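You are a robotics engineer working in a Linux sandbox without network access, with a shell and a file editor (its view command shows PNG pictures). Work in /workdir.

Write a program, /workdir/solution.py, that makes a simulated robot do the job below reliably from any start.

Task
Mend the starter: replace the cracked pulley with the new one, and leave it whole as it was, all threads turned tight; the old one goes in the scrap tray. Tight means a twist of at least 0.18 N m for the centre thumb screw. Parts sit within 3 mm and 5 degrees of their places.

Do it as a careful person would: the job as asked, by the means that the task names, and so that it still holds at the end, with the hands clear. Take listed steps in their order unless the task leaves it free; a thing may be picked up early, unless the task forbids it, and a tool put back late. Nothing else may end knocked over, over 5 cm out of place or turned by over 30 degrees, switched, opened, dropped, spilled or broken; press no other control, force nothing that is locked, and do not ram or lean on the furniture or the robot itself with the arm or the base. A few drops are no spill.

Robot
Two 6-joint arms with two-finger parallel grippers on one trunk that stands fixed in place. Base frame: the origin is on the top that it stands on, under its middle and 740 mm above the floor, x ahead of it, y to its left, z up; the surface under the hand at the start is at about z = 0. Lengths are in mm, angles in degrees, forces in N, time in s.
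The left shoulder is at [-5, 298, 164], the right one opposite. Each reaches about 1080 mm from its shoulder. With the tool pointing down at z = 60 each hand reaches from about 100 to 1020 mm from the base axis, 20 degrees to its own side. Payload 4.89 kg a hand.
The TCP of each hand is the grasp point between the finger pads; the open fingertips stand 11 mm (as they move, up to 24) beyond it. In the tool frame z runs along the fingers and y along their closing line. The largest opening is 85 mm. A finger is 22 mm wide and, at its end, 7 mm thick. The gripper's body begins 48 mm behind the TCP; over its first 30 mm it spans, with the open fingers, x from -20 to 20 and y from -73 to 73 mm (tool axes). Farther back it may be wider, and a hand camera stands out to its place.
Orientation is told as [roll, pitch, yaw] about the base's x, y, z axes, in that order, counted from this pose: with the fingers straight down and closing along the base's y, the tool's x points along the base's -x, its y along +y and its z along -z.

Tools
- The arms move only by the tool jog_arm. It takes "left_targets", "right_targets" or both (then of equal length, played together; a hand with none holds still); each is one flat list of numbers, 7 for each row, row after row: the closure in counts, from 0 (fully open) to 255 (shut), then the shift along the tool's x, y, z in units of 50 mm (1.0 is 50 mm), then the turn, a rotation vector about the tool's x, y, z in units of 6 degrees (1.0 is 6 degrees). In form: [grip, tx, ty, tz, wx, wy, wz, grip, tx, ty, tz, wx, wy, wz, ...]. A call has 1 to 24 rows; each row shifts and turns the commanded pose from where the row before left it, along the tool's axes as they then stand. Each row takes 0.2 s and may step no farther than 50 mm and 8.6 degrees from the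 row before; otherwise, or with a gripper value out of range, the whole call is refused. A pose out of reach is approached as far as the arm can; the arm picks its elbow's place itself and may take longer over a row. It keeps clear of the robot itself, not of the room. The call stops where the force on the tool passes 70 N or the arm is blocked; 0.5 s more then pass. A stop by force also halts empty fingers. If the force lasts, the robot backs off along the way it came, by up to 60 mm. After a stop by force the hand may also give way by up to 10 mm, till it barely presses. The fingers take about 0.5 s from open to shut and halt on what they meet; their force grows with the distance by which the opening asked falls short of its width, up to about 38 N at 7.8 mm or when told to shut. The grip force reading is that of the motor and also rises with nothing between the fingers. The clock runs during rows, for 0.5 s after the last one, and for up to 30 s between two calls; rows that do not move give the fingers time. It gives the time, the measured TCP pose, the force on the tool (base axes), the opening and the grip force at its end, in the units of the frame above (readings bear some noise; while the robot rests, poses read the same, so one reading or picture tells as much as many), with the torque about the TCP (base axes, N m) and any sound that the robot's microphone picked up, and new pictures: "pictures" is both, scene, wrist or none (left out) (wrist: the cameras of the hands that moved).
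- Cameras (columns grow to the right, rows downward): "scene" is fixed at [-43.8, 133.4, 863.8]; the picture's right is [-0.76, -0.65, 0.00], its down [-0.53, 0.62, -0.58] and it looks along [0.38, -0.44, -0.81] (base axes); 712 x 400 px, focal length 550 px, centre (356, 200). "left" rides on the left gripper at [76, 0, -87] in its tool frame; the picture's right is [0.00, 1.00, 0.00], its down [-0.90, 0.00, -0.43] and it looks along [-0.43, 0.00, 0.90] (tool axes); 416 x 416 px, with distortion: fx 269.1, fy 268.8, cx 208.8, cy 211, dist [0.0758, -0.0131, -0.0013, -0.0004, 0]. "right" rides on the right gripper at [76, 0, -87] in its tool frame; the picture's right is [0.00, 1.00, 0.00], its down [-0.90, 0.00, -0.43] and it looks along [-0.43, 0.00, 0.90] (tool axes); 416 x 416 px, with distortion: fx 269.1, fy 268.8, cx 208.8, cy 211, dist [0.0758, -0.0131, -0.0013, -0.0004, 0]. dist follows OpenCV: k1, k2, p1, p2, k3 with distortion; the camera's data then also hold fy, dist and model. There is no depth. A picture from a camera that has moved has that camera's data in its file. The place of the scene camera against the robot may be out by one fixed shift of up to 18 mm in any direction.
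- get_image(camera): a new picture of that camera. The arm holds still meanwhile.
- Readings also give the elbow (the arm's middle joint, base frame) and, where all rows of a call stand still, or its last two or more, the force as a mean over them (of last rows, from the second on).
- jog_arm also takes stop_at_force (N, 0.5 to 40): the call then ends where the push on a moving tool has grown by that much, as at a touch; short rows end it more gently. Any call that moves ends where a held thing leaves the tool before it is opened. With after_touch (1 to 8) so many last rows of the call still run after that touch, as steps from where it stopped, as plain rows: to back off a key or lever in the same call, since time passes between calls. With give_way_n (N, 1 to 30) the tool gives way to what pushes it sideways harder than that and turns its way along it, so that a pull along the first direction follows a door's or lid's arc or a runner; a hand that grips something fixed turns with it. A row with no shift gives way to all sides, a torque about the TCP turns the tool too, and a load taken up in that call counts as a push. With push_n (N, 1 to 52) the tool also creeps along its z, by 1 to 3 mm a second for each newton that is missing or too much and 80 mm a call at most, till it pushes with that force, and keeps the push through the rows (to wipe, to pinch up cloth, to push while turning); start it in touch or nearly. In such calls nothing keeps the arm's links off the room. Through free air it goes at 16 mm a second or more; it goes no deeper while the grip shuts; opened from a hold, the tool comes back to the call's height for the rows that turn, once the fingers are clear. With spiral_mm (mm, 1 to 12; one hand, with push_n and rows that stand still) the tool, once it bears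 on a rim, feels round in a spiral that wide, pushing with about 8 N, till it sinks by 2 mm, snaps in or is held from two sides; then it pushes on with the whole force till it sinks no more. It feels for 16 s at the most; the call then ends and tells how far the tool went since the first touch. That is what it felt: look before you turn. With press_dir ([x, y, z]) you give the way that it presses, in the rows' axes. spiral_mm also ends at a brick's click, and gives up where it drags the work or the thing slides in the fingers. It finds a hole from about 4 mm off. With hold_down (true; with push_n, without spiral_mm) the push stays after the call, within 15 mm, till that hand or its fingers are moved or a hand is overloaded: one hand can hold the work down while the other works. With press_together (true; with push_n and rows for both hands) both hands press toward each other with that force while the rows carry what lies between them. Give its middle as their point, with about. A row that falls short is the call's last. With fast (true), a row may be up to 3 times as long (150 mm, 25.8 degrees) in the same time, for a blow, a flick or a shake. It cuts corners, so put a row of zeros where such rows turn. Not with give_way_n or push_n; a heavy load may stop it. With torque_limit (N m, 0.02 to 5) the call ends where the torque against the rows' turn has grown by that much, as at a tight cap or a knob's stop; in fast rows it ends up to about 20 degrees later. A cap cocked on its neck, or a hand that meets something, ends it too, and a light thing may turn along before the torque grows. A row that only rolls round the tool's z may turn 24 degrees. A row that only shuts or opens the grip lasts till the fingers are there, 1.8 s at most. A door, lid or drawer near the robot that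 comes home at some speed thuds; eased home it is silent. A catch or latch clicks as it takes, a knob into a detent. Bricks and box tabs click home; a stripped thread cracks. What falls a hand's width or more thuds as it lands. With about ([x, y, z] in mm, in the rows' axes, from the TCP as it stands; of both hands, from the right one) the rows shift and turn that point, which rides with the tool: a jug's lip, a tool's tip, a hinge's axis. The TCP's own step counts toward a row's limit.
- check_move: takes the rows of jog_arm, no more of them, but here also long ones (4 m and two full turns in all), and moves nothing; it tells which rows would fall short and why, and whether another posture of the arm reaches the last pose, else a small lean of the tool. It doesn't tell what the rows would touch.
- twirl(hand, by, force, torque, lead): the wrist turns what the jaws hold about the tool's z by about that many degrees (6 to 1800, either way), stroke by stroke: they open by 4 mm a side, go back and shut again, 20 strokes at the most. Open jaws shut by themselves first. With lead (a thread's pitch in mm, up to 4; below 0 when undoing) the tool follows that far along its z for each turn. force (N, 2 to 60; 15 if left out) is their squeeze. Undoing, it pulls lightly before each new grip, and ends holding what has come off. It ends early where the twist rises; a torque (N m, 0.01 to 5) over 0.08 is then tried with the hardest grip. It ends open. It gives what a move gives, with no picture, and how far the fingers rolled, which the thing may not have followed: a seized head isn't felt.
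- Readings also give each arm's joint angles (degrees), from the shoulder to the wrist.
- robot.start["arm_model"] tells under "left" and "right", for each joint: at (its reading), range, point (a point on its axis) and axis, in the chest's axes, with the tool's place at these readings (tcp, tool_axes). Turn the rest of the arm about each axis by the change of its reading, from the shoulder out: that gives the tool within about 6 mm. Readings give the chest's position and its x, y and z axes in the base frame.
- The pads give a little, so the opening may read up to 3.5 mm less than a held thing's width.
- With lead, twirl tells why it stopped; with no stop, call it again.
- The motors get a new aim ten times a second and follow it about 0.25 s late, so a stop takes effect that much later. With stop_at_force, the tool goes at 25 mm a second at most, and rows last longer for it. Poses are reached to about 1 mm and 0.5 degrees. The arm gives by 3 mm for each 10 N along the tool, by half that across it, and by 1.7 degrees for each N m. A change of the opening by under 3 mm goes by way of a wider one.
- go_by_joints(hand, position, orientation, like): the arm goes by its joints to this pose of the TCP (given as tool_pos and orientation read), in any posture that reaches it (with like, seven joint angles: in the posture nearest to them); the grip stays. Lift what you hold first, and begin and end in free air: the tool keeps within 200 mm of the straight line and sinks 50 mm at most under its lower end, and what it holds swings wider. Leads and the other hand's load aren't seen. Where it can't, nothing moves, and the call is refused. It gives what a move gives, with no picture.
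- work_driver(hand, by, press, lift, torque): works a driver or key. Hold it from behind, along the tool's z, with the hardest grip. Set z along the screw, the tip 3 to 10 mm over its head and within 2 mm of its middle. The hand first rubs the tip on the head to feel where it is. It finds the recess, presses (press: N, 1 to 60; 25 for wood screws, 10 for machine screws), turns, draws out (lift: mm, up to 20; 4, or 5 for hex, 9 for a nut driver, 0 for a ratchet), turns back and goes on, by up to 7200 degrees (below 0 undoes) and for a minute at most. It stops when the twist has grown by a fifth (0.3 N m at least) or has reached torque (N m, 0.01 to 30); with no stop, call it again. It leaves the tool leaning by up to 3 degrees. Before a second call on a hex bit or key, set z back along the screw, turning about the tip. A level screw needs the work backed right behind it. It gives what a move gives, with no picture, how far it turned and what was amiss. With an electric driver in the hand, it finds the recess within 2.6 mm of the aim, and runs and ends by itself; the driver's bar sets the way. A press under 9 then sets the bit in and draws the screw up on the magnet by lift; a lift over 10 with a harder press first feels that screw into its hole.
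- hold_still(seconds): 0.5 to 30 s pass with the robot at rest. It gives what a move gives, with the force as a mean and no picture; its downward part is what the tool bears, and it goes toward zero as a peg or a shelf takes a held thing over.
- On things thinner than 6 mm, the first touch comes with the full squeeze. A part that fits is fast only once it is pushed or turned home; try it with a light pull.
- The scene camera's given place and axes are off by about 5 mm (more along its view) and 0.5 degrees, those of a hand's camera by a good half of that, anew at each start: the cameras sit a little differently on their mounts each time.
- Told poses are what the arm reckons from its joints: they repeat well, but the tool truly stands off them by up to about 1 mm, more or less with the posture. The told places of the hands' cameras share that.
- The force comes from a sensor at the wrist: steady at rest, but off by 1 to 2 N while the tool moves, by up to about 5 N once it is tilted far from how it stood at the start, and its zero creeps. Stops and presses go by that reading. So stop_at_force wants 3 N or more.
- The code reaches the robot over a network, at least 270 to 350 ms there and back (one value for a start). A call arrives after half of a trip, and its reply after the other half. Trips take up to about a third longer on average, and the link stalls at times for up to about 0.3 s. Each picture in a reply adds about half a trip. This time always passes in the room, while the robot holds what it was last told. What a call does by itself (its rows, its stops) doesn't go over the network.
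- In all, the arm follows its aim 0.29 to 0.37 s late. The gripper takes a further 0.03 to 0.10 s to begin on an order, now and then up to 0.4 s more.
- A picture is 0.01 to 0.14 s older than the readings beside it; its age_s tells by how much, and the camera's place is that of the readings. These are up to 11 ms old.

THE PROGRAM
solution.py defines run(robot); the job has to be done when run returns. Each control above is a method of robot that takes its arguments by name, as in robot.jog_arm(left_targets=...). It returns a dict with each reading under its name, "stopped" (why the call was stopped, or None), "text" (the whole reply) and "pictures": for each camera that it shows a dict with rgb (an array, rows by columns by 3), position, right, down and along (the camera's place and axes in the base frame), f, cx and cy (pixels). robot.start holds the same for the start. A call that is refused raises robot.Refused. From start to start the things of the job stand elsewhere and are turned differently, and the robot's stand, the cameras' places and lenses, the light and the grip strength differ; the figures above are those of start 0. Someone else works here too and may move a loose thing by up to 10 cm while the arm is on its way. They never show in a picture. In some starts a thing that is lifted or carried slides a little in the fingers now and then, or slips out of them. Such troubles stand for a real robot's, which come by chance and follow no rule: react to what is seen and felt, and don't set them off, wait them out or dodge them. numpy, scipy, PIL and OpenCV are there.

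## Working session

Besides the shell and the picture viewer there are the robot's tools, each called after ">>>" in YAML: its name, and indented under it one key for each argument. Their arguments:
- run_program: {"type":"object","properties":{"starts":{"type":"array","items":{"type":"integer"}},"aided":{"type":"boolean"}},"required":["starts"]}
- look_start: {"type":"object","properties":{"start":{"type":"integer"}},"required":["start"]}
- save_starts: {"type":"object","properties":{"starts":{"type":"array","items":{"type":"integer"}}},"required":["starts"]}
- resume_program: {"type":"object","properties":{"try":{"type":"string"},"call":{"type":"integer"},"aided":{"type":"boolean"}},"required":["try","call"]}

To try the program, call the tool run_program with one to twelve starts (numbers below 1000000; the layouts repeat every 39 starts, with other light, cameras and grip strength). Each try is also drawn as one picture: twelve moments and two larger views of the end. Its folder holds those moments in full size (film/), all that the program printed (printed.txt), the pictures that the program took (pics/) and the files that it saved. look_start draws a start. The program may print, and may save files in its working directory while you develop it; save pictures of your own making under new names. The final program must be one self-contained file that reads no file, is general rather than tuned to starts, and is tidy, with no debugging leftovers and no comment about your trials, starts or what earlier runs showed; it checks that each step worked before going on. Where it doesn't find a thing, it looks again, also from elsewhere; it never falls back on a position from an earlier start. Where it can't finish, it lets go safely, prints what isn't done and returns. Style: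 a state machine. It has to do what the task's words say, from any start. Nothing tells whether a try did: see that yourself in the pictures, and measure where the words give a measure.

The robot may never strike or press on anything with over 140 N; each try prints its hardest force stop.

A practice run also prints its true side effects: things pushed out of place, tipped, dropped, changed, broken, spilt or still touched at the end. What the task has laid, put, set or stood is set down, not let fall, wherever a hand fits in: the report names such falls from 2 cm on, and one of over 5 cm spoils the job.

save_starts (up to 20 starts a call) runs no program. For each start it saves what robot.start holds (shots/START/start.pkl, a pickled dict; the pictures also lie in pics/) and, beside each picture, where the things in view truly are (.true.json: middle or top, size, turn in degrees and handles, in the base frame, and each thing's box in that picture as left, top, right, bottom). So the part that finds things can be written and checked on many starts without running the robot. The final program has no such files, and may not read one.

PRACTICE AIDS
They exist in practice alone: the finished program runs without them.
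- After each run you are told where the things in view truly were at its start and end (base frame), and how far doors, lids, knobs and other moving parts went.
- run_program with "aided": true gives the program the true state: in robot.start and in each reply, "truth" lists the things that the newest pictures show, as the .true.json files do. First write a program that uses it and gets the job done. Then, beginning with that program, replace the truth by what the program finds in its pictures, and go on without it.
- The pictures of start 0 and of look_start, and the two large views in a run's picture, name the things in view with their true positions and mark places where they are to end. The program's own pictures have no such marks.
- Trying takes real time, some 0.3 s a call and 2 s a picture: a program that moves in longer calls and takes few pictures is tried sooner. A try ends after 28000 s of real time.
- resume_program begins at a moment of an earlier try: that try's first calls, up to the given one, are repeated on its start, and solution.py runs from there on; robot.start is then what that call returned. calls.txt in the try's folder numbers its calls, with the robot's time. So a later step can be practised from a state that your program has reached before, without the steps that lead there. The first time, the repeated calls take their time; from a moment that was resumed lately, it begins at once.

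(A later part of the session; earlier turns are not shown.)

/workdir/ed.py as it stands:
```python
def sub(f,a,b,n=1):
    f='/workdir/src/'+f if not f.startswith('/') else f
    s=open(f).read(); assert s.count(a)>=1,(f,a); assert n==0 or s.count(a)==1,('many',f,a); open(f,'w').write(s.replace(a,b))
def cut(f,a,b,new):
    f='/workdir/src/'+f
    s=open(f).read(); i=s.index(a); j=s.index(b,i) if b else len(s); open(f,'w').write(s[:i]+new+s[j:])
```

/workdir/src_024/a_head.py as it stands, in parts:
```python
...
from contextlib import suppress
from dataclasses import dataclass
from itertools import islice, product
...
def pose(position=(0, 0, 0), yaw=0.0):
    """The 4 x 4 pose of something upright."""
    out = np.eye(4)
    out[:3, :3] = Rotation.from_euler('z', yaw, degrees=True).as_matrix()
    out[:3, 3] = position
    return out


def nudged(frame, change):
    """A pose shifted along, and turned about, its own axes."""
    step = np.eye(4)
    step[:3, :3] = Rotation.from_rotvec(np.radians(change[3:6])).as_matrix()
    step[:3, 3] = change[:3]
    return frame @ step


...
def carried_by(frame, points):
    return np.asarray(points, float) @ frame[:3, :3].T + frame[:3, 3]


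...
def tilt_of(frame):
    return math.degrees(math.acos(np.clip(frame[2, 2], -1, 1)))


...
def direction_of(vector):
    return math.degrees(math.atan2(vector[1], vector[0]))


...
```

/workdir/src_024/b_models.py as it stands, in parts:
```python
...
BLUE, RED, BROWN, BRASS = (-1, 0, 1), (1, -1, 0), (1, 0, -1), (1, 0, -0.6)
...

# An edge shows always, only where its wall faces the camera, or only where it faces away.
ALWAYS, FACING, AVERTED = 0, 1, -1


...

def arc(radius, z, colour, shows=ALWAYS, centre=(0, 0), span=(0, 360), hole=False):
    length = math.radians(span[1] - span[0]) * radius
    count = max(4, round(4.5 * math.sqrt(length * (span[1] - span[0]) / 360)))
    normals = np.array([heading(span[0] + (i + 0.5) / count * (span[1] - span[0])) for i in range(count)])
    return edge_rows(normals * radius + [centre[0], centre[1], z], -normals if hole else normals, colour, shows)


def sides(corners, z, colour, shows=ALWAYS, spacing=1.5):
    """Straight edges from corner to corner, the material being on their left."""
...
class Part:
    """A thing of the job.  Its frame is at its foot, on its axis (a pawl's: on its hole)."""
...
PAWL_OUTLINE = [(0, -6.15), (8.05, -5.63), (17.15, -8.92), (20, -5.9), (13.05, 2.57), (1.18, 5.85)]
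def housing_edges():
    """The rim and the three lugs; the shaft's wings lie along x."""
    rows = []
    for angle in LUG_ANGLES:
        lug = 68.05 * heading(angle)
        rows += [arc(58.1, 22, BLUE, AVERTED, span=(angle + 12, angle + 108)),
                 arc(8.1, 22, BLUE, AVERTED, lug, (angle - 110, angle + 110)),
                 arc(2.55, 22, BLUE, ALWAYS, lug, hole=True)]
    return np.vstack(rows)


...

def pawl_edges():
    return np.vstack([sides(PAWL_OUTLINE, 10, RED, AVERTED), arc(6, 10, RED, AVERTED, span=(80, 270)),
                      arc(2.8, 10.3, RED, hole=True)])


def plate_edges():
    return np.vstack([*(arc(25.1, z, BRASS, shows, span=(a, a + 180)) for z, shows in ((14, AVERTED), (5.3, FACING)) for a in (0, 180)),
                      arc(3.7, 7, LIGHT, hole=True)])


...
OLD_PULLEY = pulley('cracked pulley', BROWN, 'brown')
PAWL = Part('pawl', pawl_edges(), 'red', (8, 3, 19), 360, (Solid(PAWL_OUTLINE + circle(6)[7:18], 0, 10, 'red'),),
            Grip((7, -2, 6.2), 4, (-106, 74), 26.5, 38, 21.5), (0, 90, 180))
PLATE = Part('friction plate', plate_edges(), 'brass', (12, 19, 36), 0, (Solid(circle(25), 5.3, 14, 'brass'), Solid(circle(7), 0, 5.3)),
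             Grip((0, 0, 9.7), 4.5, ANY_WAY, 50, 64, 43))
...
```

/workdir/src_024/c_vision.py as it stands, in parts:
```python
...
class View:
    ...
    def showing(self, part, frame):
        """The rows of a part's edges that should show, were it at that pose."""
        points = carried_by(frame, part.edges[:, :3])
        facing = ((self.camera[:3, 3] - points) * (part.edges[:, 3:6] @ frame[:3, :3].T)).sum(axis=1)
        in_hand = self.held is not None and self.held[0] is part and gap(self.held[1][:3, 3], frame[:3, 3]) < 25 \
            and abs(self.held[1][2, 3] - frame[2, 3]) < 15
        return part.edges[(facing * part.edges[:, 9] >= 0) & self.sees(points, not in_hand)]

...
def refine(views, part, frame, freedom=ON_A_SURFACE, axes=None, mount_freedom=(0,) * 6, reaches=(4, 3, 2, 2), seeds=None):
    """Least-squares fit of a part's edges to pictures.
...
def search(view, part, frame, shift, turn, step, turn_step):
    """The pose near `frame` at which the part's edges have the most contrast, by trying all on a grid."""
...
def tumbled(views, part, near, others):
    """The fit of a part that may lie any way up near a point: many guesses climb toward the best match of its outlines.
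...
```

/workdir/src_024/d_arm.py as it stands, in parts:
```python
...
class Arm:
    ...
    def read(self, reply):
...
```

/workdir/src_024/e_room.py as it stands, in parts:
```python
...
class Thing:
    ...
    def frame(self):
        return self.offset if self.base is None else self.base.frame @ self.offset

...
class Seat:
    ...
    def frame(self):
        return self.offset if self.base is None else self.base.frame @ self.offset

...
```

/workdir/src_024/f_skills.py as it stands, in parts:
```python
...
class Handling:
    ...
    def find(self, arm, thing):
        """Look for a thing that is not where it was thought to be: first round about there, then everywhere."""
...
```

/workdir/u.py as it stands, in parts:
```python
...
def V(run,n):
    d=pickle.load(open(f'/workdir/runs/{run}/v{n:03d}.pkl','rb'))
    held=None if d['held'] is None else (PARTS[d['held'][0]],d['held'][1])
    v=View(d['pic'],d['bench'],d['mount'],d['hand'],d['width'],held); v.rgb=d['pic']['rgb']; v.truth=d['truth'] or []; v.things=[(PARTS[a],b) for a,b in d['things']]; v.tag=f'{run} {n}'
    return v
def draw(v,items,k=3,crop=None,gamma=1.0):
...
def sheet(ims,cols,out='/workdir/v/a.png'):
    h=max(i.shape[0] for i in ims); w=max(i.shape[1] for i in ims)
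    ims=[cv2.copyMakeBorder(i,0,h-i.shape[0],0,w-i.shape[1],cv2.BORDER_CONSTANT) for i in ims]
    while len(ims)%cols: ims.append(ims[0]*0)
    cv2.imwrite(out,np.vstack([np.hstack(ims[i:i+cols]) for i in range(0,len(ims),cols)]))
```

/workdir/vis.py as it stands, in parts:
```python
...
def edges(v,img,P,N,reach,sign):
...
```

```bash
cd /workdir && grep -n -B8 -A2 "fingers met something" runs/023_start0/log.txt | sed 's/  */ /g' | cut -c1-230 | head -50; cat tt.py; cat cases.py
```

```text
93- 208.9 NOTE ready False 
94- 208.9 end find_fallen cpu 16.1
95- 208.9 STATE right_fallen
96- 217.8 jog l 24 [416.9, -313.4, 307.6] [0.1, -0.1, 79.2] F [-0.6, -0.7, 0.3] Mz -0.04 w 36.9 0.1 
97- 221.6 jog l 14 [453.1, -366.5, 92.6] [-0.1, 14.9, 103.6] F [-0.6, -1.5, 0.5] Mz 0.02 w 36.9 0.1 
98- 223.0 jog l 2 [453.0, -367.0, 78.8] [-0.2, 15.0, 103.6] F [-2.5, -0.5, 4.1] Mz 0.04 w 36.9 0.1 
99- 224.3 jog l 7 {'stop_at_force': 7} [452.9, -367.2, 77.6] [-0.1, 14.9, 103.6] F [-0.6, -1.0, 0.0] Mz 0.02 w 36.9 0.0 stopped in row 3 (left hand): the force on the tool changed by as much as was asked; the commanded pose now li
100- 225.7 jog l 2 [453.4, -366.7, 123.0] [-0.1, 14.9, 103.6] F [-0.9, -1.2, -0.2] Mz 0.02 w 36.9 0.0 
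101: 225.7 TROUBLE right_fallen the fingers met something on their way down
102- 225.7 end right_fallen cpu 0.4
103- 225.7 STATE find_fallen
--
630-1004.8 TUMBLE pawl 102 105 335.0 -130.0 5.0 q0.44 [ 334.7 -129.4 6.4] tilt 35 ERR [0.7 0.6 1.4] {'centre': [334.0, -130.0, 5.0], 'tilt': 90}
631-1004.8 NOTE ready False 
632-1004.8 end find_fallen cpu 3.1
633-1004.8 STATE right_fallen
634-1009.6 jog l 7 [340.1, -125.8, 70.2] [-0.2, 0.1, -146.4] F [-0.3, -0.7, 0.8] Mz -0.06 w 38.8 0.0 
635-1011.0 jog l 2 [340.4, -126.1, 54.6] [-0.2, 0.1, -146.3] F [-0.3, -0.7, 0.6] Mz -0.03 w 38.8 0.1 
636-1012.9 jog l 8 {'stop_at_force': 7} [340.4, -125.8, 42.8] [0.0, 0.1, -146.3] F [-0.6, -0.3, 1.6] Mz -0.04 w 38.8 0.4 stopped in row 6 (left hand): the force on the tool changed by as much as was asked; the commanded pose now l
637-1014.3 jog l 2 [340.9, -125.4, 87.7] [0.1, 0.0, -146.3] F [-0.1, -1.2, 0.0] Mz -0.05 w 38.8 0.2 
638:1014.3 TROUBLE right_fallen the fingers met something on their way down
639-1014.3 end right_fallen cpu 0.1
640-1014.3 STATE find_fallen
--
649-1029.2 TUMBLE pawl 106 109 335.0 -129.0 6.0 q0.48 [ 334.9 -129.3 6.1] tilt 33 ERR [0.9 0.7 1.1] {'centre': [334.0, -130.0, 5.0], 'tilt': 90}
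650-1029.2 NOTE ready False 
651-1029.2 end find_fallen cpu 0.9
652-1029.2 STATE right_fallen
653-1033.9 jog l 7 [340.9, -126.3, 69.7] [-0.1, 0.1, 31.5] F [-0.8, -1.0, 0.7] Mz -0.03 w 38.8 0.1 
654-1035.3 jog l 2 [340.7, -126.5, 54.4] [-0.1, 0.1, 31.5] F [-0.8, -0.6, 0.7] Mz -0.04 w 38.8 0.0 
655-1037.1 jog l 7 {'stop_at_force': 7} [340.8, -126.1, 42.6] [-0.3, 0.1, 31.5] F [-0.6, 0.6, 1.3] Mz -0.03 w 38.4 0.0 stopped in row 5 (left hand): the force on the tool changed by as much as was asked; the commanded pose now lie
656-1038.5 jog l 2 [340.6, -125.9, 87.6] [-0.1, 0.1, 31.5] F [-0.6, -0.7, -0.4] Mz -0.05 w 38.8 0.1 
657:1038.5 TROUBLE right_fallen the fingers met something on their way down
658-1038.5 end right_fallen cpu 0.2
659-1038.5 STATE find_fallen
--
670-1062.1 NOTE ready False 
671-1062.1 end find_fallen cpu 0.8
672-1062.1 STATE right_fallen
673-1070.1 jog l 24 [337.4, -129.5, 72.6] [0.0, -27.5, 13.9] F [-0.7, -0.7, 1.3] Mz -0.01 w 38.8 0.1 
674-1071.9 jog l 4 [331.7, -131.0, 71.4] [-0.1, -30.0, 30.3] F [-0.3, -0.6, 1.1] Mz -0.01 w 38.8 0.1 
675-1073.2 jog l 2 [331.7, -131.1, 56.7] [-0.1, -29.9, 30.3] F [-1.0, -0.7, 1.4] Mz 0.0 w 38.8 0.1 
676-1075.1 jog l 7 {'stop_at_force': 7} [331.9, -131.2, 45.1] [-0.2, -30.0, 30.4] F [-0.8, 0.0, 3.2] Mz 0.01 w 38.8 0.1 stopped in row 5 (left hand): the force on the tool changed by as much as was asked; the commanded pose now li
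677-1076.5 jog l 2 [331.5, -131.2, 90.5] [-0.1, -29.9, 30.3] F [-1.4, -1.6, 0.7] Mz 0.0 w 38.8 0.1 
678:1076.5 TROUBLE right_fallen the fingers met something on their way down
679-1076.5 end right_fallen cpu 0.1
680-1076.5 STATE find_fallen
--
690-1100.3 TUMBLE pawl 114 117 334.0 -129.0 7.0 q0.51 [ 334.2 -129.6 7.7] tilt 90 ERR [0.2 0.4 2.7] {'centre': [334.0, -130.0, 5.0], 'tilt': 90}
691-1100.3 NOTE ready False 
from cases import *
from multiprocessing import Pool
MID={'pawl':(7,-1.45,5),'thumb screw':(0,0,15.5),'friction plate':(0,0,7),'new pulley':(0,0,16),'cracked pulley':(0,0,16)}
TN={'pawl':'starter pawl','thumb screw':'centre thumb screw'}
def outl(v,part,fr,k,h):
    im=cv2.resize(v.rgb[:,:,::-1],None,fx=k,fy=k,interpolation=cv2.INTER_CUBIC)
    for s in part.solids:
        p=(v.project(carried_by(fr,s.corners))+.5)*k-.5
        cv2.polylines(im,[cv2.convexHull(p.astype(np.int32))],True,(255,255,0),1)
    cv2.polylines(im,[((v.project(carried_by(fr,part.solids[0].corners[len(part.solids[0].corners)//2:]))+.5)*k).astype(np.int32)],False,(0,255,255),1)
    c=v.project(carried_by(fr,MID[part.name])); im=cv2.copyMakeBorder(im,600,600,600,600,cv2.BORDER_CONSTANT); x,y=(np.clip(c,0,416)*k+600).astype(int)
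    im=im[y-h:y+h,x-h:x+h].copy(); cv2.putText(im,v.tag[4:],(3,12),0,0.4,(0,255,255),1); return im
def one(c):
    part=PARTS[c['name']]; t=c['t']; out=''
    for rng,half,ctr in ((range(c['first'],c['first']+2),170,c['was']),(range(c['last']-2,c['last']+1),25,np.array(t['centre'])+[4,-5,0])):
        vs=[V(c['run'],n) for n in rng]
        others=[(p,f) for p,f in vs[0].things if p is not part and p.name!='pawl']
        if part is PAWL:
            others=[(p,f) for p,f in vs[0].things if p is PAWL and 15<f[2,3]<40 and abs(f[2,3]-round(f[2,3]))<.01 and gap(carried_by(f,MID['pawl']),t['centre'])>9 and f[2,3] in(22,34)]
        t0=time.time(); fr,q=tumbled(vs,part,ctr,half,others)
        out+=' | q%.2f err %-22s tilt %3.0f %.1fs'%(q,np.round(carried_by(fr,MID[part.name])-t['centre'],1),tilt_of(fr),time.time()-t0)
    k={'pawl':2.5,'thumb screw':2.2,'friction plate':1.5}.get(part.name,0.9)
    return '%-12s %-15s T%3d'%(c['run'],c['name'],t['tilt'])+out,[outl(v,part,fr,k,90) for v in vs]
if __name__=='__main__':
    cv2.setNumThreads(1)
    cs=sorted([c for c in cases() if c['t'] and any(a in c['name'] for a in sys.argv[1:])],key=lambda c:c['name'])
    R=Pool().map(one,cs); print('\n'.join(r[0] for r in R)); sheet(sum([r[1] for r in R],[]),9)
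from u import *
import re,ast
def cases(run='022'):
    out=[]
    for d in sorted(glob.glob(f'/workdir/runs/{run}_start*'),key=lambda d:int(d.split('start')[-1])):
        for l in open(d+'/log.txt'):
            if 'CASE' in l:
                w=l.split(); t=ast.literal_eval(l[l.find('{'):]) if '{' in l else None
                out.append(dict(run=d.split('/')[-1],name=w[2].replace('_',' '),first=int(w[3]),last=int(w[4]),was=np.array(w[5:8],float),t=t))
    return out
```

```bash
cd /workdir && cat > /tmp/a.py <<'E'
import sys; sys.path.insert(0,'/workdir')
from u import *
ims=[draw(V('023_start0',n),[],k=1) for n in (98,102,103,104)]+[draw(V('023_start16',n),[],k=1) for n in (41,42,61,62)]
sheet(ims,4)
print([(t['name'],t['centre'],t['tilt']) for t in V('023_start0',102).truth])
E
python /tmp/a.py; grep -n -B4 "fingers met something" runs/023_start16/log.txt | sed 's/  */ /g' | cut -c1-330 | head -20
```

```text
264- 431.4 jog l 9 [264.9, -51.8, 71.4] [0.0, 0.2, 143.7] F [0.2, 0.2, 0.1] Mz 0.0 w 38.7 0.0 
265- 432.7 jog l 2 [264.4, -51.5, 56.3] [0.0, 0.2, 143.7] F [-0.1, 0.7, 0.6] Mz 0.01 w 38.7 0.2 
266- 434.8 jog l 7 {'stop_at_force': 7} [264.9, -51.8, 35.5] [-0.1, 0.2, 143.7] F [0.2, 0.7, 1.3] Mz 0.0 w 38.7 0.3 stopped in row 6 (left hand): the force on the tool changed by as much as was asked; the commanded pose now lies on the row's line, as far along as the tool got
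267- 436.2 jog l 2 [264.7, -51.7, 80.4] [0.0, 0.0, 143.7] F [0.3, 0.8, 0.1] Mz 0.0 w 38.7 0.2 
268: 436.2 TROUBLE right_fallen the fingers met something on their way downTraceback (most recent call last):
  File "/tmp/a.py", line 5, in <module>
    print([(t['name'],t['centre'],t['tilt']) for t in V('023_start0',102).truth])
                      ~^^^^^^^^^^
KeyError: 'centre'
```

View /workdir/v/a.png

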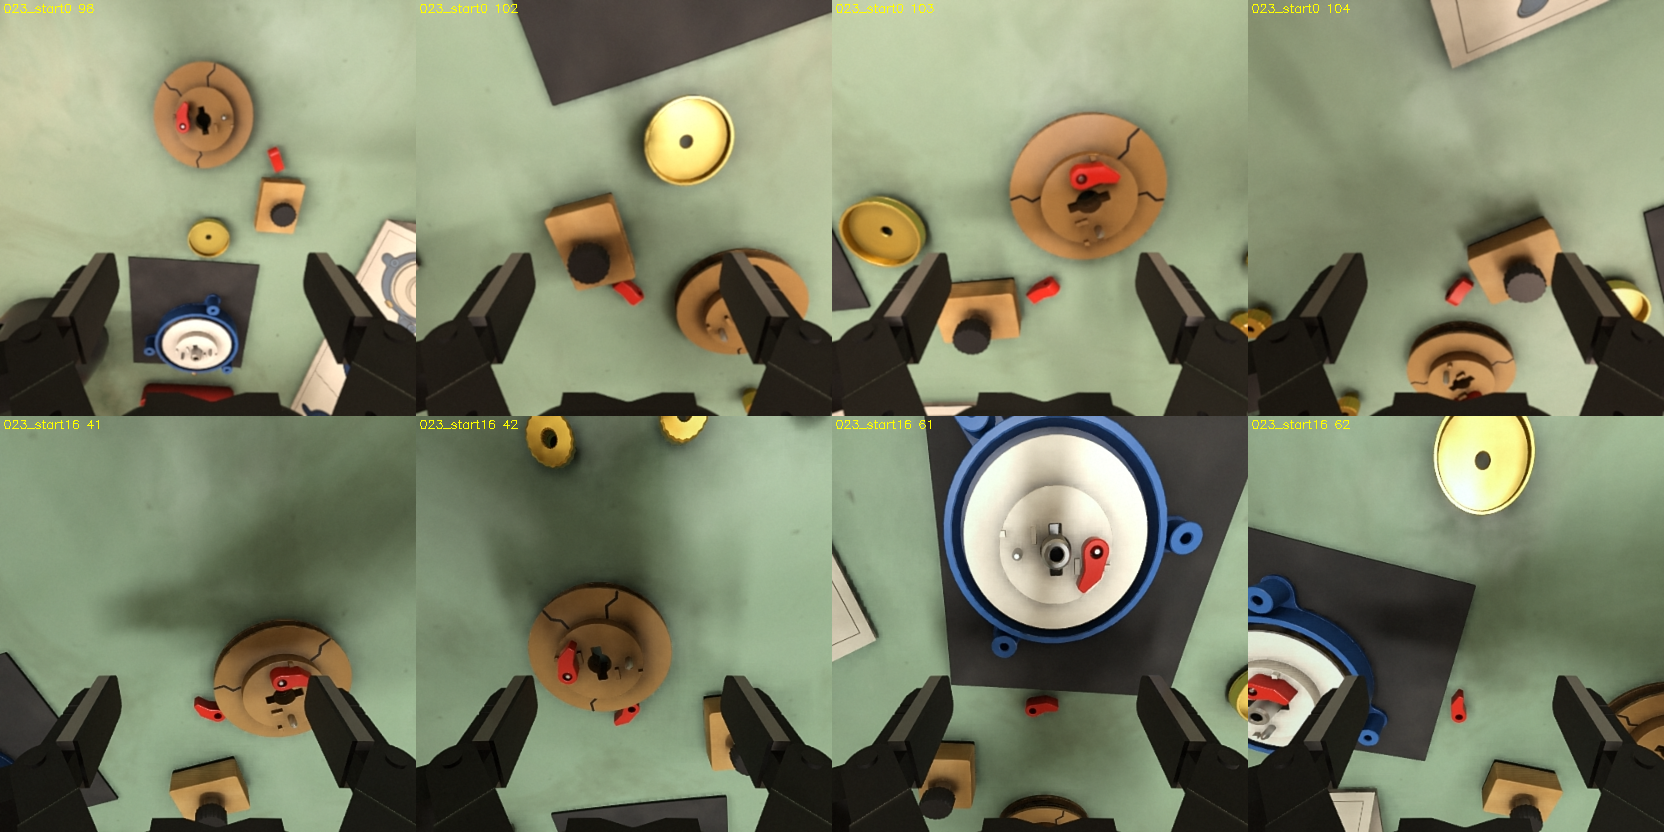

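```bash
cd /workdir && grep -l "left the tool" runs/*/log.txt | grep -v "^runs/02[23]" | while read f; do echo "== $f"; grep -B4 -m1 "left the tool" $f | sed 's/  */ /g' | cut -c1-170; done 2>/dev/null | head -70
```

```text
== runs/018_start3/log.txt
 305.2 jog l 4 [292.5, -232.6, 77.2] [-0.2, 0.0, -146.1] F [-0.4, -1.0, 0.5] Mz -0.01 w 25.5 23.9 
 305.2 look 50 left [ 292.9 -232.6 76.9 -0.2 0.1 -146.1]
 305.2 load thumb screw 0.48/0.39 [ -3.9 -0.2 -45.1] yaw 176.3 tilt 0.3 ERR [4. 1.9] z4.8 yaw 0.0 tilt 1
 305.2 rec screw stand False 0.86/0.10 [ 295. -230.1 0. ] -89.9 ERR [-0. -0.1] z0.0 yaw 0.1 tilt 0
 307.9 jog l 5 [245.1, -263.7, 150.4] [-0.1, 0.2, -146.1] F [-0.3, -1.1, 0.6] Mz -0.04 w 18.5 0.0 heard: thud | stopped in row 5 (left hand): the held thing left the tool
== runs/019_start6/log.txt
 176.3 jog l 7 {'stop_at_force': 7} [320.1, -367.6, 66.6] [-0.3, 0.1, 173.3] F [0.7, 0.2, 0.0] Mz 0.03 w 64.4 0.1 
 178.3 jog l 4 [320.1, -367.5, 67.0] [0.1, -0.1, 173.3] F [0.6, -0.4, -0.3] Mz 0.01 w 48.4 20.9 
 178.3 hold friction plate [ 0.3 0. -27. ] yaw -135.1
 180.2 jog l 4 {'stop_at_force': 10} [319.9, -367.2, 78.4] [0.1, -0.1, 173.3] F [0.8, -0.1, -1.3] Mz -0.01 w 48.4 20.8 
 183.9 jog l 9 [330.3, -234.9, 75.6] [0.3, 0.0, 179.8] F [0.4, 0.1, 0.0] Mz 0.02 w 43.3 0.1 stopped in row 9 (left hand): the held thing left the tool; the commanded pose
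== runs/024_start44/log.txt
 326.0 jog l 8 {'stop_at_force': 7} [301.8, -115.0, 26.8] [-0.1, -0.1, 164.8] F [-0.3, 0.1, 0.6] Mz 0.02 w 64.3 0.0 
 328.1 jog l 4 [301.8, -115.0, 27.0] [-0.2, -0.1, 164.8] F [0.0, 0.4, 0.7] Mz 0.01 w 48.4 18.0 
 328.1 hold friction plate [ 0.4 0. -27. ] yaw -134.8
 330.0 jog l 4 {'stop_at_force': 10} [301.6, -114.8, 39.1] [-0.2, -0.1, 164.8] F [0.0, 0.3, -0.4] Mz 0.0 w 48.4 18.3 
 333.4 jog l 8 [315.3, -267.9, 84.7] [-0.4, -0.1, 164.9] F [0.1, 0.3, 0.0] Mz 0.01 w 43.2 0.1 stopped in row 8 (left hand): the held thing left the tool; the commanded po
```

```bash
cd /workdir && cat > /tmp/b.py <<'E'
import glob,re,ast,numpy as np,collections
R=collections.defaultdict(list)
for f in sorted(glob.glob('/workdir/runs/023_start*/log.txt')):
    L=open(f).read().split('\n')
    for i,l in enumerate(L):
        if 'TUMBLE' in l:
            w=l.split(); q=float(re.search(r' q(\S+)',l)[1]); e=re.search(r'ERR \[(.*?)\]',l)
            err=np.linalg.norm(np.array(e[1].split(),float)) if e else 999
            final='NOTE ready' in L[i+1] or 'end find' in L[i+1]
            R[w[2],err<7,final].append(q if err<7 or not final else (q,f.split('/')[-2][4:],w[4]))
for k in sorted(R): print(k,sorted(R[k]))
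E
python /tmp/b.py; python s.py 023 7 23 4| cut -c1-150 | head -150
```

```text
('cracked_pulley', np.False_, False) [0.15]
('cracked_pulley', np.True_, False) [0.51, 0.51, 0.52, 0.55, 0.68, 0.69, 0.69, 0.71]
('cracked_pulley', np.True_, True) [0.58, 0.65, 0.71, 0.72]
('friction_plate', np.False_, False) [0.08, 0.1, 0.16, 0.2, 0.21]
('friction_plate', np.True_, False) [0.48, 0.5, 0.6, 0.61, 0.62, 0.62, 0.66]
('friction_plate', np.True_, True) [0.53, 0.59, 0.61, 0.65]
('new_pulley', np.False_, False) [0.14, 0.2, 0.25, 0.28, 0.32, 0.33]
('new_pulley', np.True_, False) [0.66, 0.66, 0.66, 0.66, 0.67, 0.68, 0.68, 0.69, 0.69, 0.69, 0.71]
('new_pulley', np.True_, True) [0.47, 0.51, 0.53, 0.53, 0.57, 0.6, 0.65]
('pawl', np.False_, False) [0.09, 0.13, 0.13, 0.13, 0.13, 0.14, 0.14, 0.14, 0.14, 0.14, 0.15, 0.15, 0.16, 0.16, 0.16, 0.16, 0.17, 0.17, 0.17, 0.18, 0.18, 0.18, 0.2]
('pawl', np.True_, False) [0.43, 0.46, 0.48, 0.48, 0.5, 0.51, 0.53, 0.54]
('pawl', np.True_, True) [0.43, 0.44, 0.44, 0.44, 0.44, 0.44, 0.44, 0.44, 0.45, 0.45, 0.45, 0.46, 0.47, 0.47, 0.47, 0.47, 0.47, 0.47, 0.48, 0.48, 0.48, 0.48, 0.48, 0.48, 0.48, 0.49, 0.49, 0.49, 0.49, 0.49, 0.49, 0.49, 0.49, 0.49, 0.5, 0.5, 0.5, 0.5, 0.51, 0.51, 0.51, 0.51, 0.51, 0.51, 0.51, 0.52, 0.52, 0.52, 0.52, 0.54, 0.54, 0.54, 0.54, 0.55, 0.55, 0.56, 0.57, 0.57, 0.57, 0.58, 0.58]
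('thumb_screw', np.False_, False) [0.19, 0.19, 0.2, 0.21, 0.21, 0.22, 0.22, 0.23, 0.24, 0.24, 0.24, 0.24, 0.24, 0.24, 0.24, 0.25, 0.25, 0.25, 0.25, 0.25, 0.26, 0.26, 0.26, 0.26, 0.26, 0.26, 0.27, 0.27, 0.27, 0.27, 0.27, 0.27, 0.27, 0.27, 0.28, 0.28, 0.28, 0.28, 0.29, 0.29, 0.29, 0.29, 0.3, 0.3, 0.3, 0.3, 0.3, 0.3, 0.3, 0.3, 0.3, 0.31, 0.31, 0.31, 0.31, 0.33, 0.33, 0.33, 0.34, 0.34, 0.35, 0.49, 0.51]
('thumb_screw', np.False_, True) [(0.34, 'start7', '111'), (0.34, 'start7', '114'), (0.34, 'start7', '117'), (0.36, 'start7', '107'), (0.36, 'start7', '28'), (0.39, 'start7', '25'), (0.47, 'start0', '44'), (0.57, 'start0', '16')]
('thumb_screw', np.True_, True) [0.47, 0.47, 0.47, 0.47, 0.58, 0.62, 0.64, 0.68]
== start4 t=670 chk 18 last give_up
    174 slide friction q0.63 [ 1.6  0.2 -1.6] tilt 0.1 ERR [0.6 1.1] z-2.1 yaw 0.0 tilt 0
    200 T:remove_pulley the cracked pulley slipped out of the fingers
    242 ready False
    242   loc cracked_pulley v25 q0.58 [ 317.9 -257.4 36. ] tilt 0 ERR [-1.1 -1.4 1. ] {[319, -256, 35], T7}
    255 picked w 57.0/57.0 lean 0 -> -0 in hand [0.4 0. 2.2]
    266 set down [354.6 -64.9 83.1 0.1 0.1 45.2]
    282 ready True 0.83/0.58 0.92/0.58 0.09/0.70 0.38/0.55 0.90/0.61
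    282   loc cracked_pulley v29 q0.71 [355.3 -64.1 17. ] tilt 0 ERR [-0.7 -0.1 1. ] {[356, -64, 16], T0}
    319 fit_pawls err pawl ERR [-2.5 -1. ] z-1.0 yaw 3.0 tilt 12
    327 induced drop of pawl u 0.49 [ 323.7 -214.8 79.6 -0.1 -0.1 -87.4]
    335 T:fit_pawls the pawl slipped out of the fingers
    388 ready False
    388   loc pawl v42 q0.49 [ 310.3 -235.5 13.7] tilt 90 ERR [-1.7 -0.5 0.7] {[312, -235, 13], T90}
    402 picked w 27.8/26.6 lean 0 -> 67 in hand [-0.2 0. 5.3]
    413 right_fallen lower over 10.4
    415 set down [ 246.6 -252.7 80.6 0.2 44.9 -105. ]
    434 ready False
    434   loc pawl v46 q0.45 [ 256.4 -239.2 12.8] tilt 90 ERR [-0.6 -0.2 -0.2] {[257, -239, 13], T90}
    444 T:right_fallen the fingers met something on their way down
    464 ready False
    464   loc pawl v50 q0.54 [ 256.3 -239.2 13.2] tilt 90 ERR [-0.7 -0.2 0.2] {[257, -239, 13], T90}
    474 T:right_fallen the fingers met something on their way down
    492 ready False
    492   loc pawl v54 q0.54 [ 256.1 -239.8 12.5] tilt 90 ERR [-1.9 -0.8 -0.5] {[258, -239, 13], T90}
    503 T:right_fallen the fingers met something on their way down
    523 ready False
    523   loc pawl v58 q0.52 [ 258.3 -233.2 13.5] tilt 79 ERR [-0.7 0.8 0.5] {[259, -234, 13], T90}
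    547 T:right_fallen the pawl slipped out of the fingers
    568 ready False
    568   loc pawl v62 q0.49 [ 264.7 -231.5 12.8] tilt 90 ERR [-1.3 0.5 -0.2] {[266, -232, 13], T90}
    585 T:right_fallen the pawl slipped out of the fingers
    604 ready False
    604   loc pawl v66 q0.47 [ 266.3 -233.3 12.1] tilt 90 ERR [-1.7 -0.3 -0.9] {[268, -233, 13], T90}
    616 picked w 28.1/25.3 lean -0 -> 67 in hand [7. 0. 4.7]
    627 right_fallen lower over 10.6
    629 set down [ 252.4 -232.2 83.9 -0.2 44.8 74.9]
    650 ready False
    650   loc pawl v70 q0.52 [ 250.3 -242.7 12.7] tilt 90 ERR [-0.7 0.3 -0.3] {[251, -243, 13], T90}
    667 T:right_fallen the pawl slipped out of the fingers
== start7 t=944 chk 0 last give_up
    158 induced drop of thumb screw u 0.14 [ 326. -294.8 103.1 0. 0. -173.5]
    162 T:stow_screw the thumb screw slipped out of the fingers
    275 ready False
    275   loc thumb_screw v25 q0.39 [ 327.2 -373.3 23.2] tilt 67 ERR [-103.8 -416.3 10.2] {[431, 43, 13], T90}
    294 T:right_fallen the fingers did not close on the thumb screw
    310 ready False
    310   loc thumb_screw v28 q0.36 [ 314. -398.9 29.9] tilt 152 ERR [-117. -441.9 16.9] {[431, 43, 13], T90}
    325 T:right_fallen the fingers did not close on the thumb screw
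    564 T:find_fallen the thumb screw is not to be found
    564   loc thumb_screw v66 q0.25 [ 234.8 -233.6 15.7] tilt 180 ERR [-196.2 -276.6 2.7] {[431, 43, 13], T90}
    792 T:find_fallen the thumb screw is not to be found
    792   loc thumb_screw v100 q0.28 [ 385.8 -275.2 18.5] tilt 134 ERR [ -45.2 -318.2 5.5] {[431, 43, 13], T90}
    841 ready False
    841   loc thumb_screw v107 q0.36 [ 362.3 -407.8 24. ] tilt 142 ERR [ -68.7 -450.8 11. ] {[431, 43, 13], T90}
    856 T:right_fallen the fingers did not close on the thumb screw
    873 ready False
    873   loc thumb_screw v111 q0.34 [ 374.2 -408. 8.9] tilt 66 ERR [ -56.8 -451. -4.1] {[431, 43, 13], T90}
    887 T:right_fallen the fingers met something on their way down
    900 ready False
    900   loc thumb_screw v114 q0.34 [ 376.9 -403.5 14.3] tilt 180 ERR [ -54.1 -446.5 1.3] {[431, 43, 13], T90}
    915 T:right_fallen the fingers did not close on the thumb screw
    926 ready False
    926   loc thumb_screw v117 q0.34 [ 378.5 -407.3 8.6] tilt 66 ERR [ -52.5 -450.3 -4.4] {[431, 43, 13], T90}
    940 T:right_fallen the fingers did not close on the thumb screw
== start23 t=516 chk 0 last give_up
    267 induced drop of pawl u 0.19 [ 280.3 -113.8 76.8 0. 0.1 -166. ]
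    273 T:fit_pawls the pawl slipped out of the fingers
    316 ready False
    316   loc pawl v31 q0.48 [ 276.6 -141. 5.9] tilt 75 ERR [-0.4 0. 0.9] {[277, -141, 5], T90}
    328 T:right_fallen the fingers met something on their way down
    352 ready False
    352   loc pawl v35 q0.56 [ 277.5 -140.7 5.6] tilt 90 ERR [0.5 0.3 0.6] {[277, -141, 5], T90}
    362 T:right_fallen the fingers met something on their way down
    388 ready False
    388   loc pawl v39 q0.55 [ 276.9 -140.7 7.8] tilt 90 ERR [-0.1 0.3 2.8] {[277, -141, 5], T90}
    402 T:right_fallen the fingers met something on their way down
    428 ready False
    428   loc pawl v43 q0.54 [ 276.3 -140.8 6.3] tilt 79 ERR [-0.7 0.2 1.3] {[277, -141, 5], T90}
    438 T:right_fallen the fingers met something on their way down
    462 ready False
    462   loc pawl v47 q0.57 [ 277.3 -140.3 5.6] tilt 90 ERR [0.3 0.7 0.6] {[277, -141, 5], T90}
    478 T:right_fallen the fingers met something on their way down
    502 ready False
    502   loc pawl v51 q0.58 [ 277.5 -140.7 5.3] tilt 100 ERR [0.5 0.3 0.3] {[277, -141, 5], T90}
    513 T:right_fallen the fingers met something on their way down
```

```bash
cd /workdir && cat > /tmp/e.py <<'E'
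import sys; sys.path.insert(0,'/workdir')
from ed import *
sub('b_models.py','''# An edge shows always, only where its wall faces the camera, or only where it faces away.
ALWAYS, FACING, AVERTED = 0, 1, -1
''','''# When an edge shows: seen from the part's upper or lower side, or where its wall faces the camera or faces away.
FROM_ABOVE, FROM_BELOW, FACING, AVERTED = range(4)
''')
sub('b_models.py','shows=ALWAYS','shows=FROM_ABOVE',0)
sub('b_models.py','BLUE, ALWAYS, lug','BLUE, FROM_ABOVE, lug')
cut('b_models.py','def pawl_edges','def plate_edges','''def pawl_edges(z, outline_shows, hole_shows):
    return np.vstack([sides(PAWL_OUTLINE, z, RED, outline_shows), arc(6, z, RED, outline_shows, span=(80, 270)),
                      arc(2.8, 5 + 1.06 * (z - 5), RED, hole_shows, hole=True)])


''')
sub('b_models.py',"pawl_edges(), 'red'","pawl_edges(10, AVERTED, FROM_ABOVE), 'red'")
sub('b_models.py',"PLATE = Part(","LOOSE_PAWL = replace(PAWL, edges=np.vstack([PAWL.edges, pawl_edges(0, FACING, FROM_BELOW)]))\nPLATE = Part(")
sub('a_head.py','from dataclasses import dataclass','from dataclasses import dataclass, replace')
sub('c_vision.py','''        facing = ((self.camera[:3, 3] - points) * (part.edges[:, 3:6] @ frame[:3, :3].T)).sum(axis=1)
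''','''        toward = (self.camera[:3, 3] - points) @ frame[:3, :3]
        above, facing = toward[:, 2] > 0, (toward * part.edges[:, 3:6]).sum(axis=1) > 0
        shown = np.choose(part.edges[:, 9].astype(int), [above, ~above, facing == above, facing != above])
''')
sub('c_vision.py','(facing * part.edges[:, 9] >= 0) & self','shown & self')
E
python /tmp/e.py
cat > pw.py <<'E'
from u import *
import re,ast
from multiprocessing import Pool
def cases(run='023',name='pawl'):
    out=[]
    for f in sorted(glob.glob(f'/workdir/runs/{run}_start*/log.txt')):
        L=open(f).read().split('\n')
        for i,l in enumerate(L):
            if 'TUMBLE '+name in l and ('NOTE ready' in L[i+1]) and '{' in l:
                w=l.split(); out.append(dict(run=f.split('/')[-2],first=int(w[3]),last=int(w[4]),near=np.array(w[5:8],float),t=ast.literal_eval(l[l.find('{'):])))
    return out
def outl(v,part,fr,k,h):
    im=draw(v,[(LOOSE_PAWL,fr)],k=k,crop=(carried_by(fr,PAWL.middle),h)); return im
RESTS=[nudged(nudged(np.eye(4),[0,0,0,r,0,0]),[0,0,0,0,0,a]) for r,a in ((0,12),(180,12),(90,9.4),(-90,15.4))]
def att(views,fr):
    mid=carried_by(fr,PAWL.middle); ax=carried_by(fr,(20,-5.9,5))-carried_by(fr,(-6,1,5))
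    fits=[]
    for rest in RESTS:
        for end in (0,180):
            axes=pose(mid,direction_of(ax)+end)
            start=nudged(axes@rest,[*-PAWL.middle,0,0,0])
            fits.append(refine(views,LOOSE_PAWL,start,(3,3,3,0,0,15),axes,reaches=(5,4,3,2,2)))
    return fits
def one(c):
    vs=[V(c['run'],n) for n in range(c['first'],c['last']+1)]
    others=[(p,f) for p,f in vs[0].things]
    fit=tumbled(vs,PAWL,c['near'],others); t0=time.time()
    fits=att(vs,fit.frame); b=max(range(8),key=lambda i:fits[i].quality)
    return '%-12s %3d T%3d z%d est%3.0f | %s -> %d %s err %s %.1fs'%(c['run'],c['last'],c['t']['tilt'],c['t']['centre'][2],tilt_of(fit.frame),' '.join('%2.0f'%(100*f.quality) for f in fits),b,['flat','flip','A','B'][b//2],np.round(carried_by(fits[b].frame,PAWL.middle)-c['t']['centre'],1),time.time()-t0),[outl(v,PAWL,fits[b].frame,4,24) for v in vs]
if __name__=='__main__':
    cv2.setNumThreads(1)
    R=Pool(2).map(one,cases()); print('\n'.join(r[0] for r in R)); sheet(sum([r[1] for r in R[::4]],[]),8)
E
time python pw.py
```

```text
023_start0   105 T 90 z5 est 35 | 37 26 32 27 36 44 49 41 -> 6 B err [0.3 0.3 1. ] 0.2s
023_start0   109 T 90 z5 est 35 | 35 29 40 30 52 46 60 52 -> 6 B err [0.3 0.2 1.1] 0.3s
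023_start0   113 T 90 z5 est 90 | 30 32 32 31 51 52 51 58 -> 7 B err [0.3 0.6 1. ] 0.3s
023_start0   117 T 90 z5 est 90 | 30 29 32 32 50 49 53 57 -> 7 B err [0.4 0.1 1. ] 0.2s
023_start1    31 T 90 z5 est 52 | 33 27 31 25 38 39 49 45 -> 6 B err [1.  0.1 1.2] 0.3s
023_start1    35 T  0 z5 est 90 | 68 27 54 29 46 42 50 38 -> 0 flat err [ 0.1 -0.2  0.2] 0.3s
023_start1    39 T  0 z5 est 32 | 69 34 58 34 48 31 50 35 -> 0 flat err [0.  0.2 0.2] 0.2s
023_start1    43 T  0 z5 est  0 | 74 27 64 29 52 40 50 45 -> 0 flat err [ 1.  -0.7 -0.1] 0.2s
023_start1    55 T 90 z6 est 90 | 29 28 31 32 54 46 49 44 -> 4 A err [ 0.3 -0.5 -0.1] 0.2s
023_start1    59 T 90 z6 est 90 | 35 30 27 33 62 45 54 47 -> 4 A err [ 0.4 -0.1 -0.2] 0.3s
023_start1    63 T 90 z6 est 81 | 24 32 33 29 59 47 48 43 -> 4 A err [0.5 0.2 0.1] 0.3s
023_start1    67 T  0 z5 est104 | 71 23 57 25 49 42 52 39 -> 0 flat err [0.9 0.2 0. ] 0.2s
023_start1    71 T 90 z6 est 79 | 28 29 31 24 54 44 48 43 -> 4 A err [0.8 0.4 0.2] 0.3s
023_start1    75 T  0 z5 est 51 | 71 31 54 29 44 35 46 35 -> 0 flat err [ 0.3 -0.5  0.2] 0.3s
023_start1    79 T 90 z5 est 73 | 31 29 32 32 42 40 54 42 -> 6 B err [ 0.9 -0.1  1.3] 0.2s
023_start1    83 T  0 z5 est 25 | 67 29 51 32 48 25 42 29 -> 0 flat err [ 0.5 -0.4  0.2] 0.2s
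023_start1    87 T  0 z5 est 12 | 75 28 60 27 43 38 50 36 -> 0 flat err [ 0.7 -0.4 -0. ] 0.3s
023_start1    91 T  0 z5 est 16 | 70 27 60 27 40 41 45 35 -> 0 flat err [ 0.6 -0.4  0.2] 0.3s
023_start1    95 T  0 z5 est 34 | 70 30 55 25 40 29 41 31 -> 0 flat err [ 0.8 -0.4  0. ] 0.2s
023_start1    99 T  0 z5 est 17 | 71 27 60 26 41 44 47 36 -> 0 flat err [ 0.7 -0.4  0.2] 0.2s
023_start1   103 T  0 z5 est 34 | 71 24 62 28 37 35 39 37 -> 0 flat err [ 0.8 -0.4  0.2] 0.3s
023_start16   44 T  0 z5 est 13 | 65 22 56 26 37 37 40 35 -> 0 flat err [-0.3  0.4  0.4] 0.3s
023_start16   48 T  0 z5 est  0 | 69 22 56 28 40 42 40 33 -> 0 flat err [-0.2  0.3  0.3] 0.3s
023_start16   52 T  0 z5 est  0 | 73 29 58 29 46 39 49 34 -> 0 flat err [0.4 0.2 0.5] 0.2s
023_start16   64 T  0 z5 est  0 | 74 29 62 26 42 35 48 35 -> 0 flat err [0.3 0.2 0.3] 0.3s
023_start16   68 T  0 z5 est 27 | 67 29 59 25 46 34 46 34 -> 0 flat err [-0.   0.2  0.4] 0.3s
023_start16   72 T  0 z5 est 13 | 73 30 63 31 53 35 50 41 -> 0 flat err [0.7 0.4 0.5] 0.2s
023_start16   76 T  0 z5 est 31 | 70 31 58 32 39 29 40 30 -> 0 flat err [0.5 0.5 0.4] 0.2s
023_start16   80 T  0 z5 est 26 | 70 35 56 28 54 35 48 36 -> 0 flat err [0.5 0.4 0.4] 0.3s
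023_start16   84 T  0 z5 est 30 | 67 31 55 33 44 28 47 31 -> 0 flat err [0.4 0.2 0.4] 0.3s
023_start16   88 T  0 z5 est 26 | 69 35 59 34 49 33 48 35 -> 0 flat err [ 0.3 -0.4  0.3] 0.2s
023_start16   92 T  0 z5 est 31 | 70 22 54 26 43 31 47 34 -> 0 flat err [ 0.7 -0.4  0.3] 0.2s
023_start16   96 T  0 z5 est 29 | 73 25 58 32 45 31 44 32 -> 0 flat err [0.7 0.5 0.5] 0.2s
023_start16  100 T  0 z5 est 28 | 69 29 54 30 42 31 39 29 -> 0 flat err [0.5 0.6 0.3] 0.3s
023_start16  104 T  0 z5 est 52 | 68 26 55 33 39 26 43 33 -> 0 flat err [0.6 0.6 0.3] 0.2s
023_start19   41 T 90 z5 est112 | 31 29 33 26 38 38 48 38 -> 6 B err [0.  0.2 1.5] 0.3s
023_start19   45 T  0 z5 est 23 | 65 24 57 25 40 31 41 32 -> 0 flat err [ 0.3 -0.2  0.2] 0.3s
023_start19   49 T  0 z5 est 31 | 71 29 58 28 47 32 47 37 -> 0 flat err [ 0.1 -0.3  0.4] 0.3s
023_start19   53 T  0 z5 est 99 | 71 29 60 31 46 38 49 42 -> 0 flat err [ 0.3 -0.3  0.4] 0.3s
023_start19   57 T 90 z5 est101 | 28 31 31 29 42 42 39 49 -> 7 B err [-1.5 -0.6  2.2] 0.2s
023_start19   61 T 90 z5 est101 | 30 27 30 31 46 48 56 50 -> 6 B err [0.4 0.1 1.3] 0.3s
023_start19   65 T  0 z5 est 90 | 72 29 56 29 47 39 49 41 -> 0 flat err [-0.1  0.2  0.4] 0.3s
023_start19   69 T 90 z6 est 81 | 29 29 33 28 60 50 54 49 -> 4 A err [-0.   0.6  0.3] 0.3s
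023_start19   73 T 90 z5 est 70 | 33 24 31 25 34 36 48 40 -> 6 B err [-0.1  0.3  1.4] 0.3s
023_start19   77 T 90 z5 est 80 | 35 32 35 33 47 48 58 52 -> 6 B err [-0.1  0.2  1. ] 0.3s
023_start19   81 T 90 z5 est 90 | 29 31 32 29 44 46 54 49 -> 6 B err [0.1 0.1 1.2] 0.2s
023_start19   85 T 90 z5 est113 | 32 29 25 24 33 34 48 39 -> 6 B err [0.  0.1 1.2] 0.3s
023_start23   31 T 90 z5 est 75 | 33 26 31 28 37 46 46 42 -> 6 B err [-0.1  0.5  0.9] 0.2s
023_start23   35 T 90 z5 est 90 | 31 31 29 30 52 50 66 49 -> 6 B err [0.  0.5 1. ] 0.3s
023_start23   39 T 90 z5 est 90 | 35 26 32 29 50 47 65 45 -> 6 B err [-0.3  0.2  1.1] 0.3s
023_start23   43 T 90 z5 est 80 | 29 31 28 29 47 46 55 46 -> 6 B err [-0.4  0.5  1.5] 0.3s
023_start23   47 T 90 z5 est 90 | 31 30 31 32 56 56 66 54 -> 6 B err [0.1 0.3 1.1] 0.3s
023_start23   51 T 90 z5 est100 | 31 30 29 33 56 54 69 55 -> 6 B err [0.1 0.4 1. ] 0.2s
023_start4    42 T 90 z13 est 90 | 33 25 31 25 50 39 47 40 -> 4 A err [-1.3 -0.4 -0.5] 0.3s
023_start4    46 T 90 z13 est 90 | 24 29 19 30 33 42 29 37 -> 5 A err [-0.2 -0.1 -0.3] 0.3s
023_start4    50 T 90 z13 est 90 | 19 25 25 21 42 38 38 35 -> 4 A err [-0.5 -0.1 -0.6] 0.2s
023_start4    54 T 90 z13 est 90 | 21 27 25 26 35 43 39 41 -> 5 A err [-1.6 -1.  -1. ] 0.3s
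023_start4    58 T 90 z13 est 79 | 23 22 30 22 47 37 41 36 -> 4 A err [-0.9  0.7 -0.8] 0.3s
023_start4    62 T 90 z13 est 90 | 31 19 30 18 50 39 46 37 -> 4 A err [-1.3  0.5 -0.8] 0.3s
023_start4    66 T 90 z13 est 90 | 32 28 25 33 38 44 37 35 -> 5 A err [-1.3  0.  -0.9] 0.3s
023_start4    70 T 90 z13 est 90 | 28 17 26 27 52 36 41 34 -> 4 A err [-0.9  0.5 -0.9] 0.3s
real	0m35.:00s
user	1m7.269s
sys	0m0.476s
```

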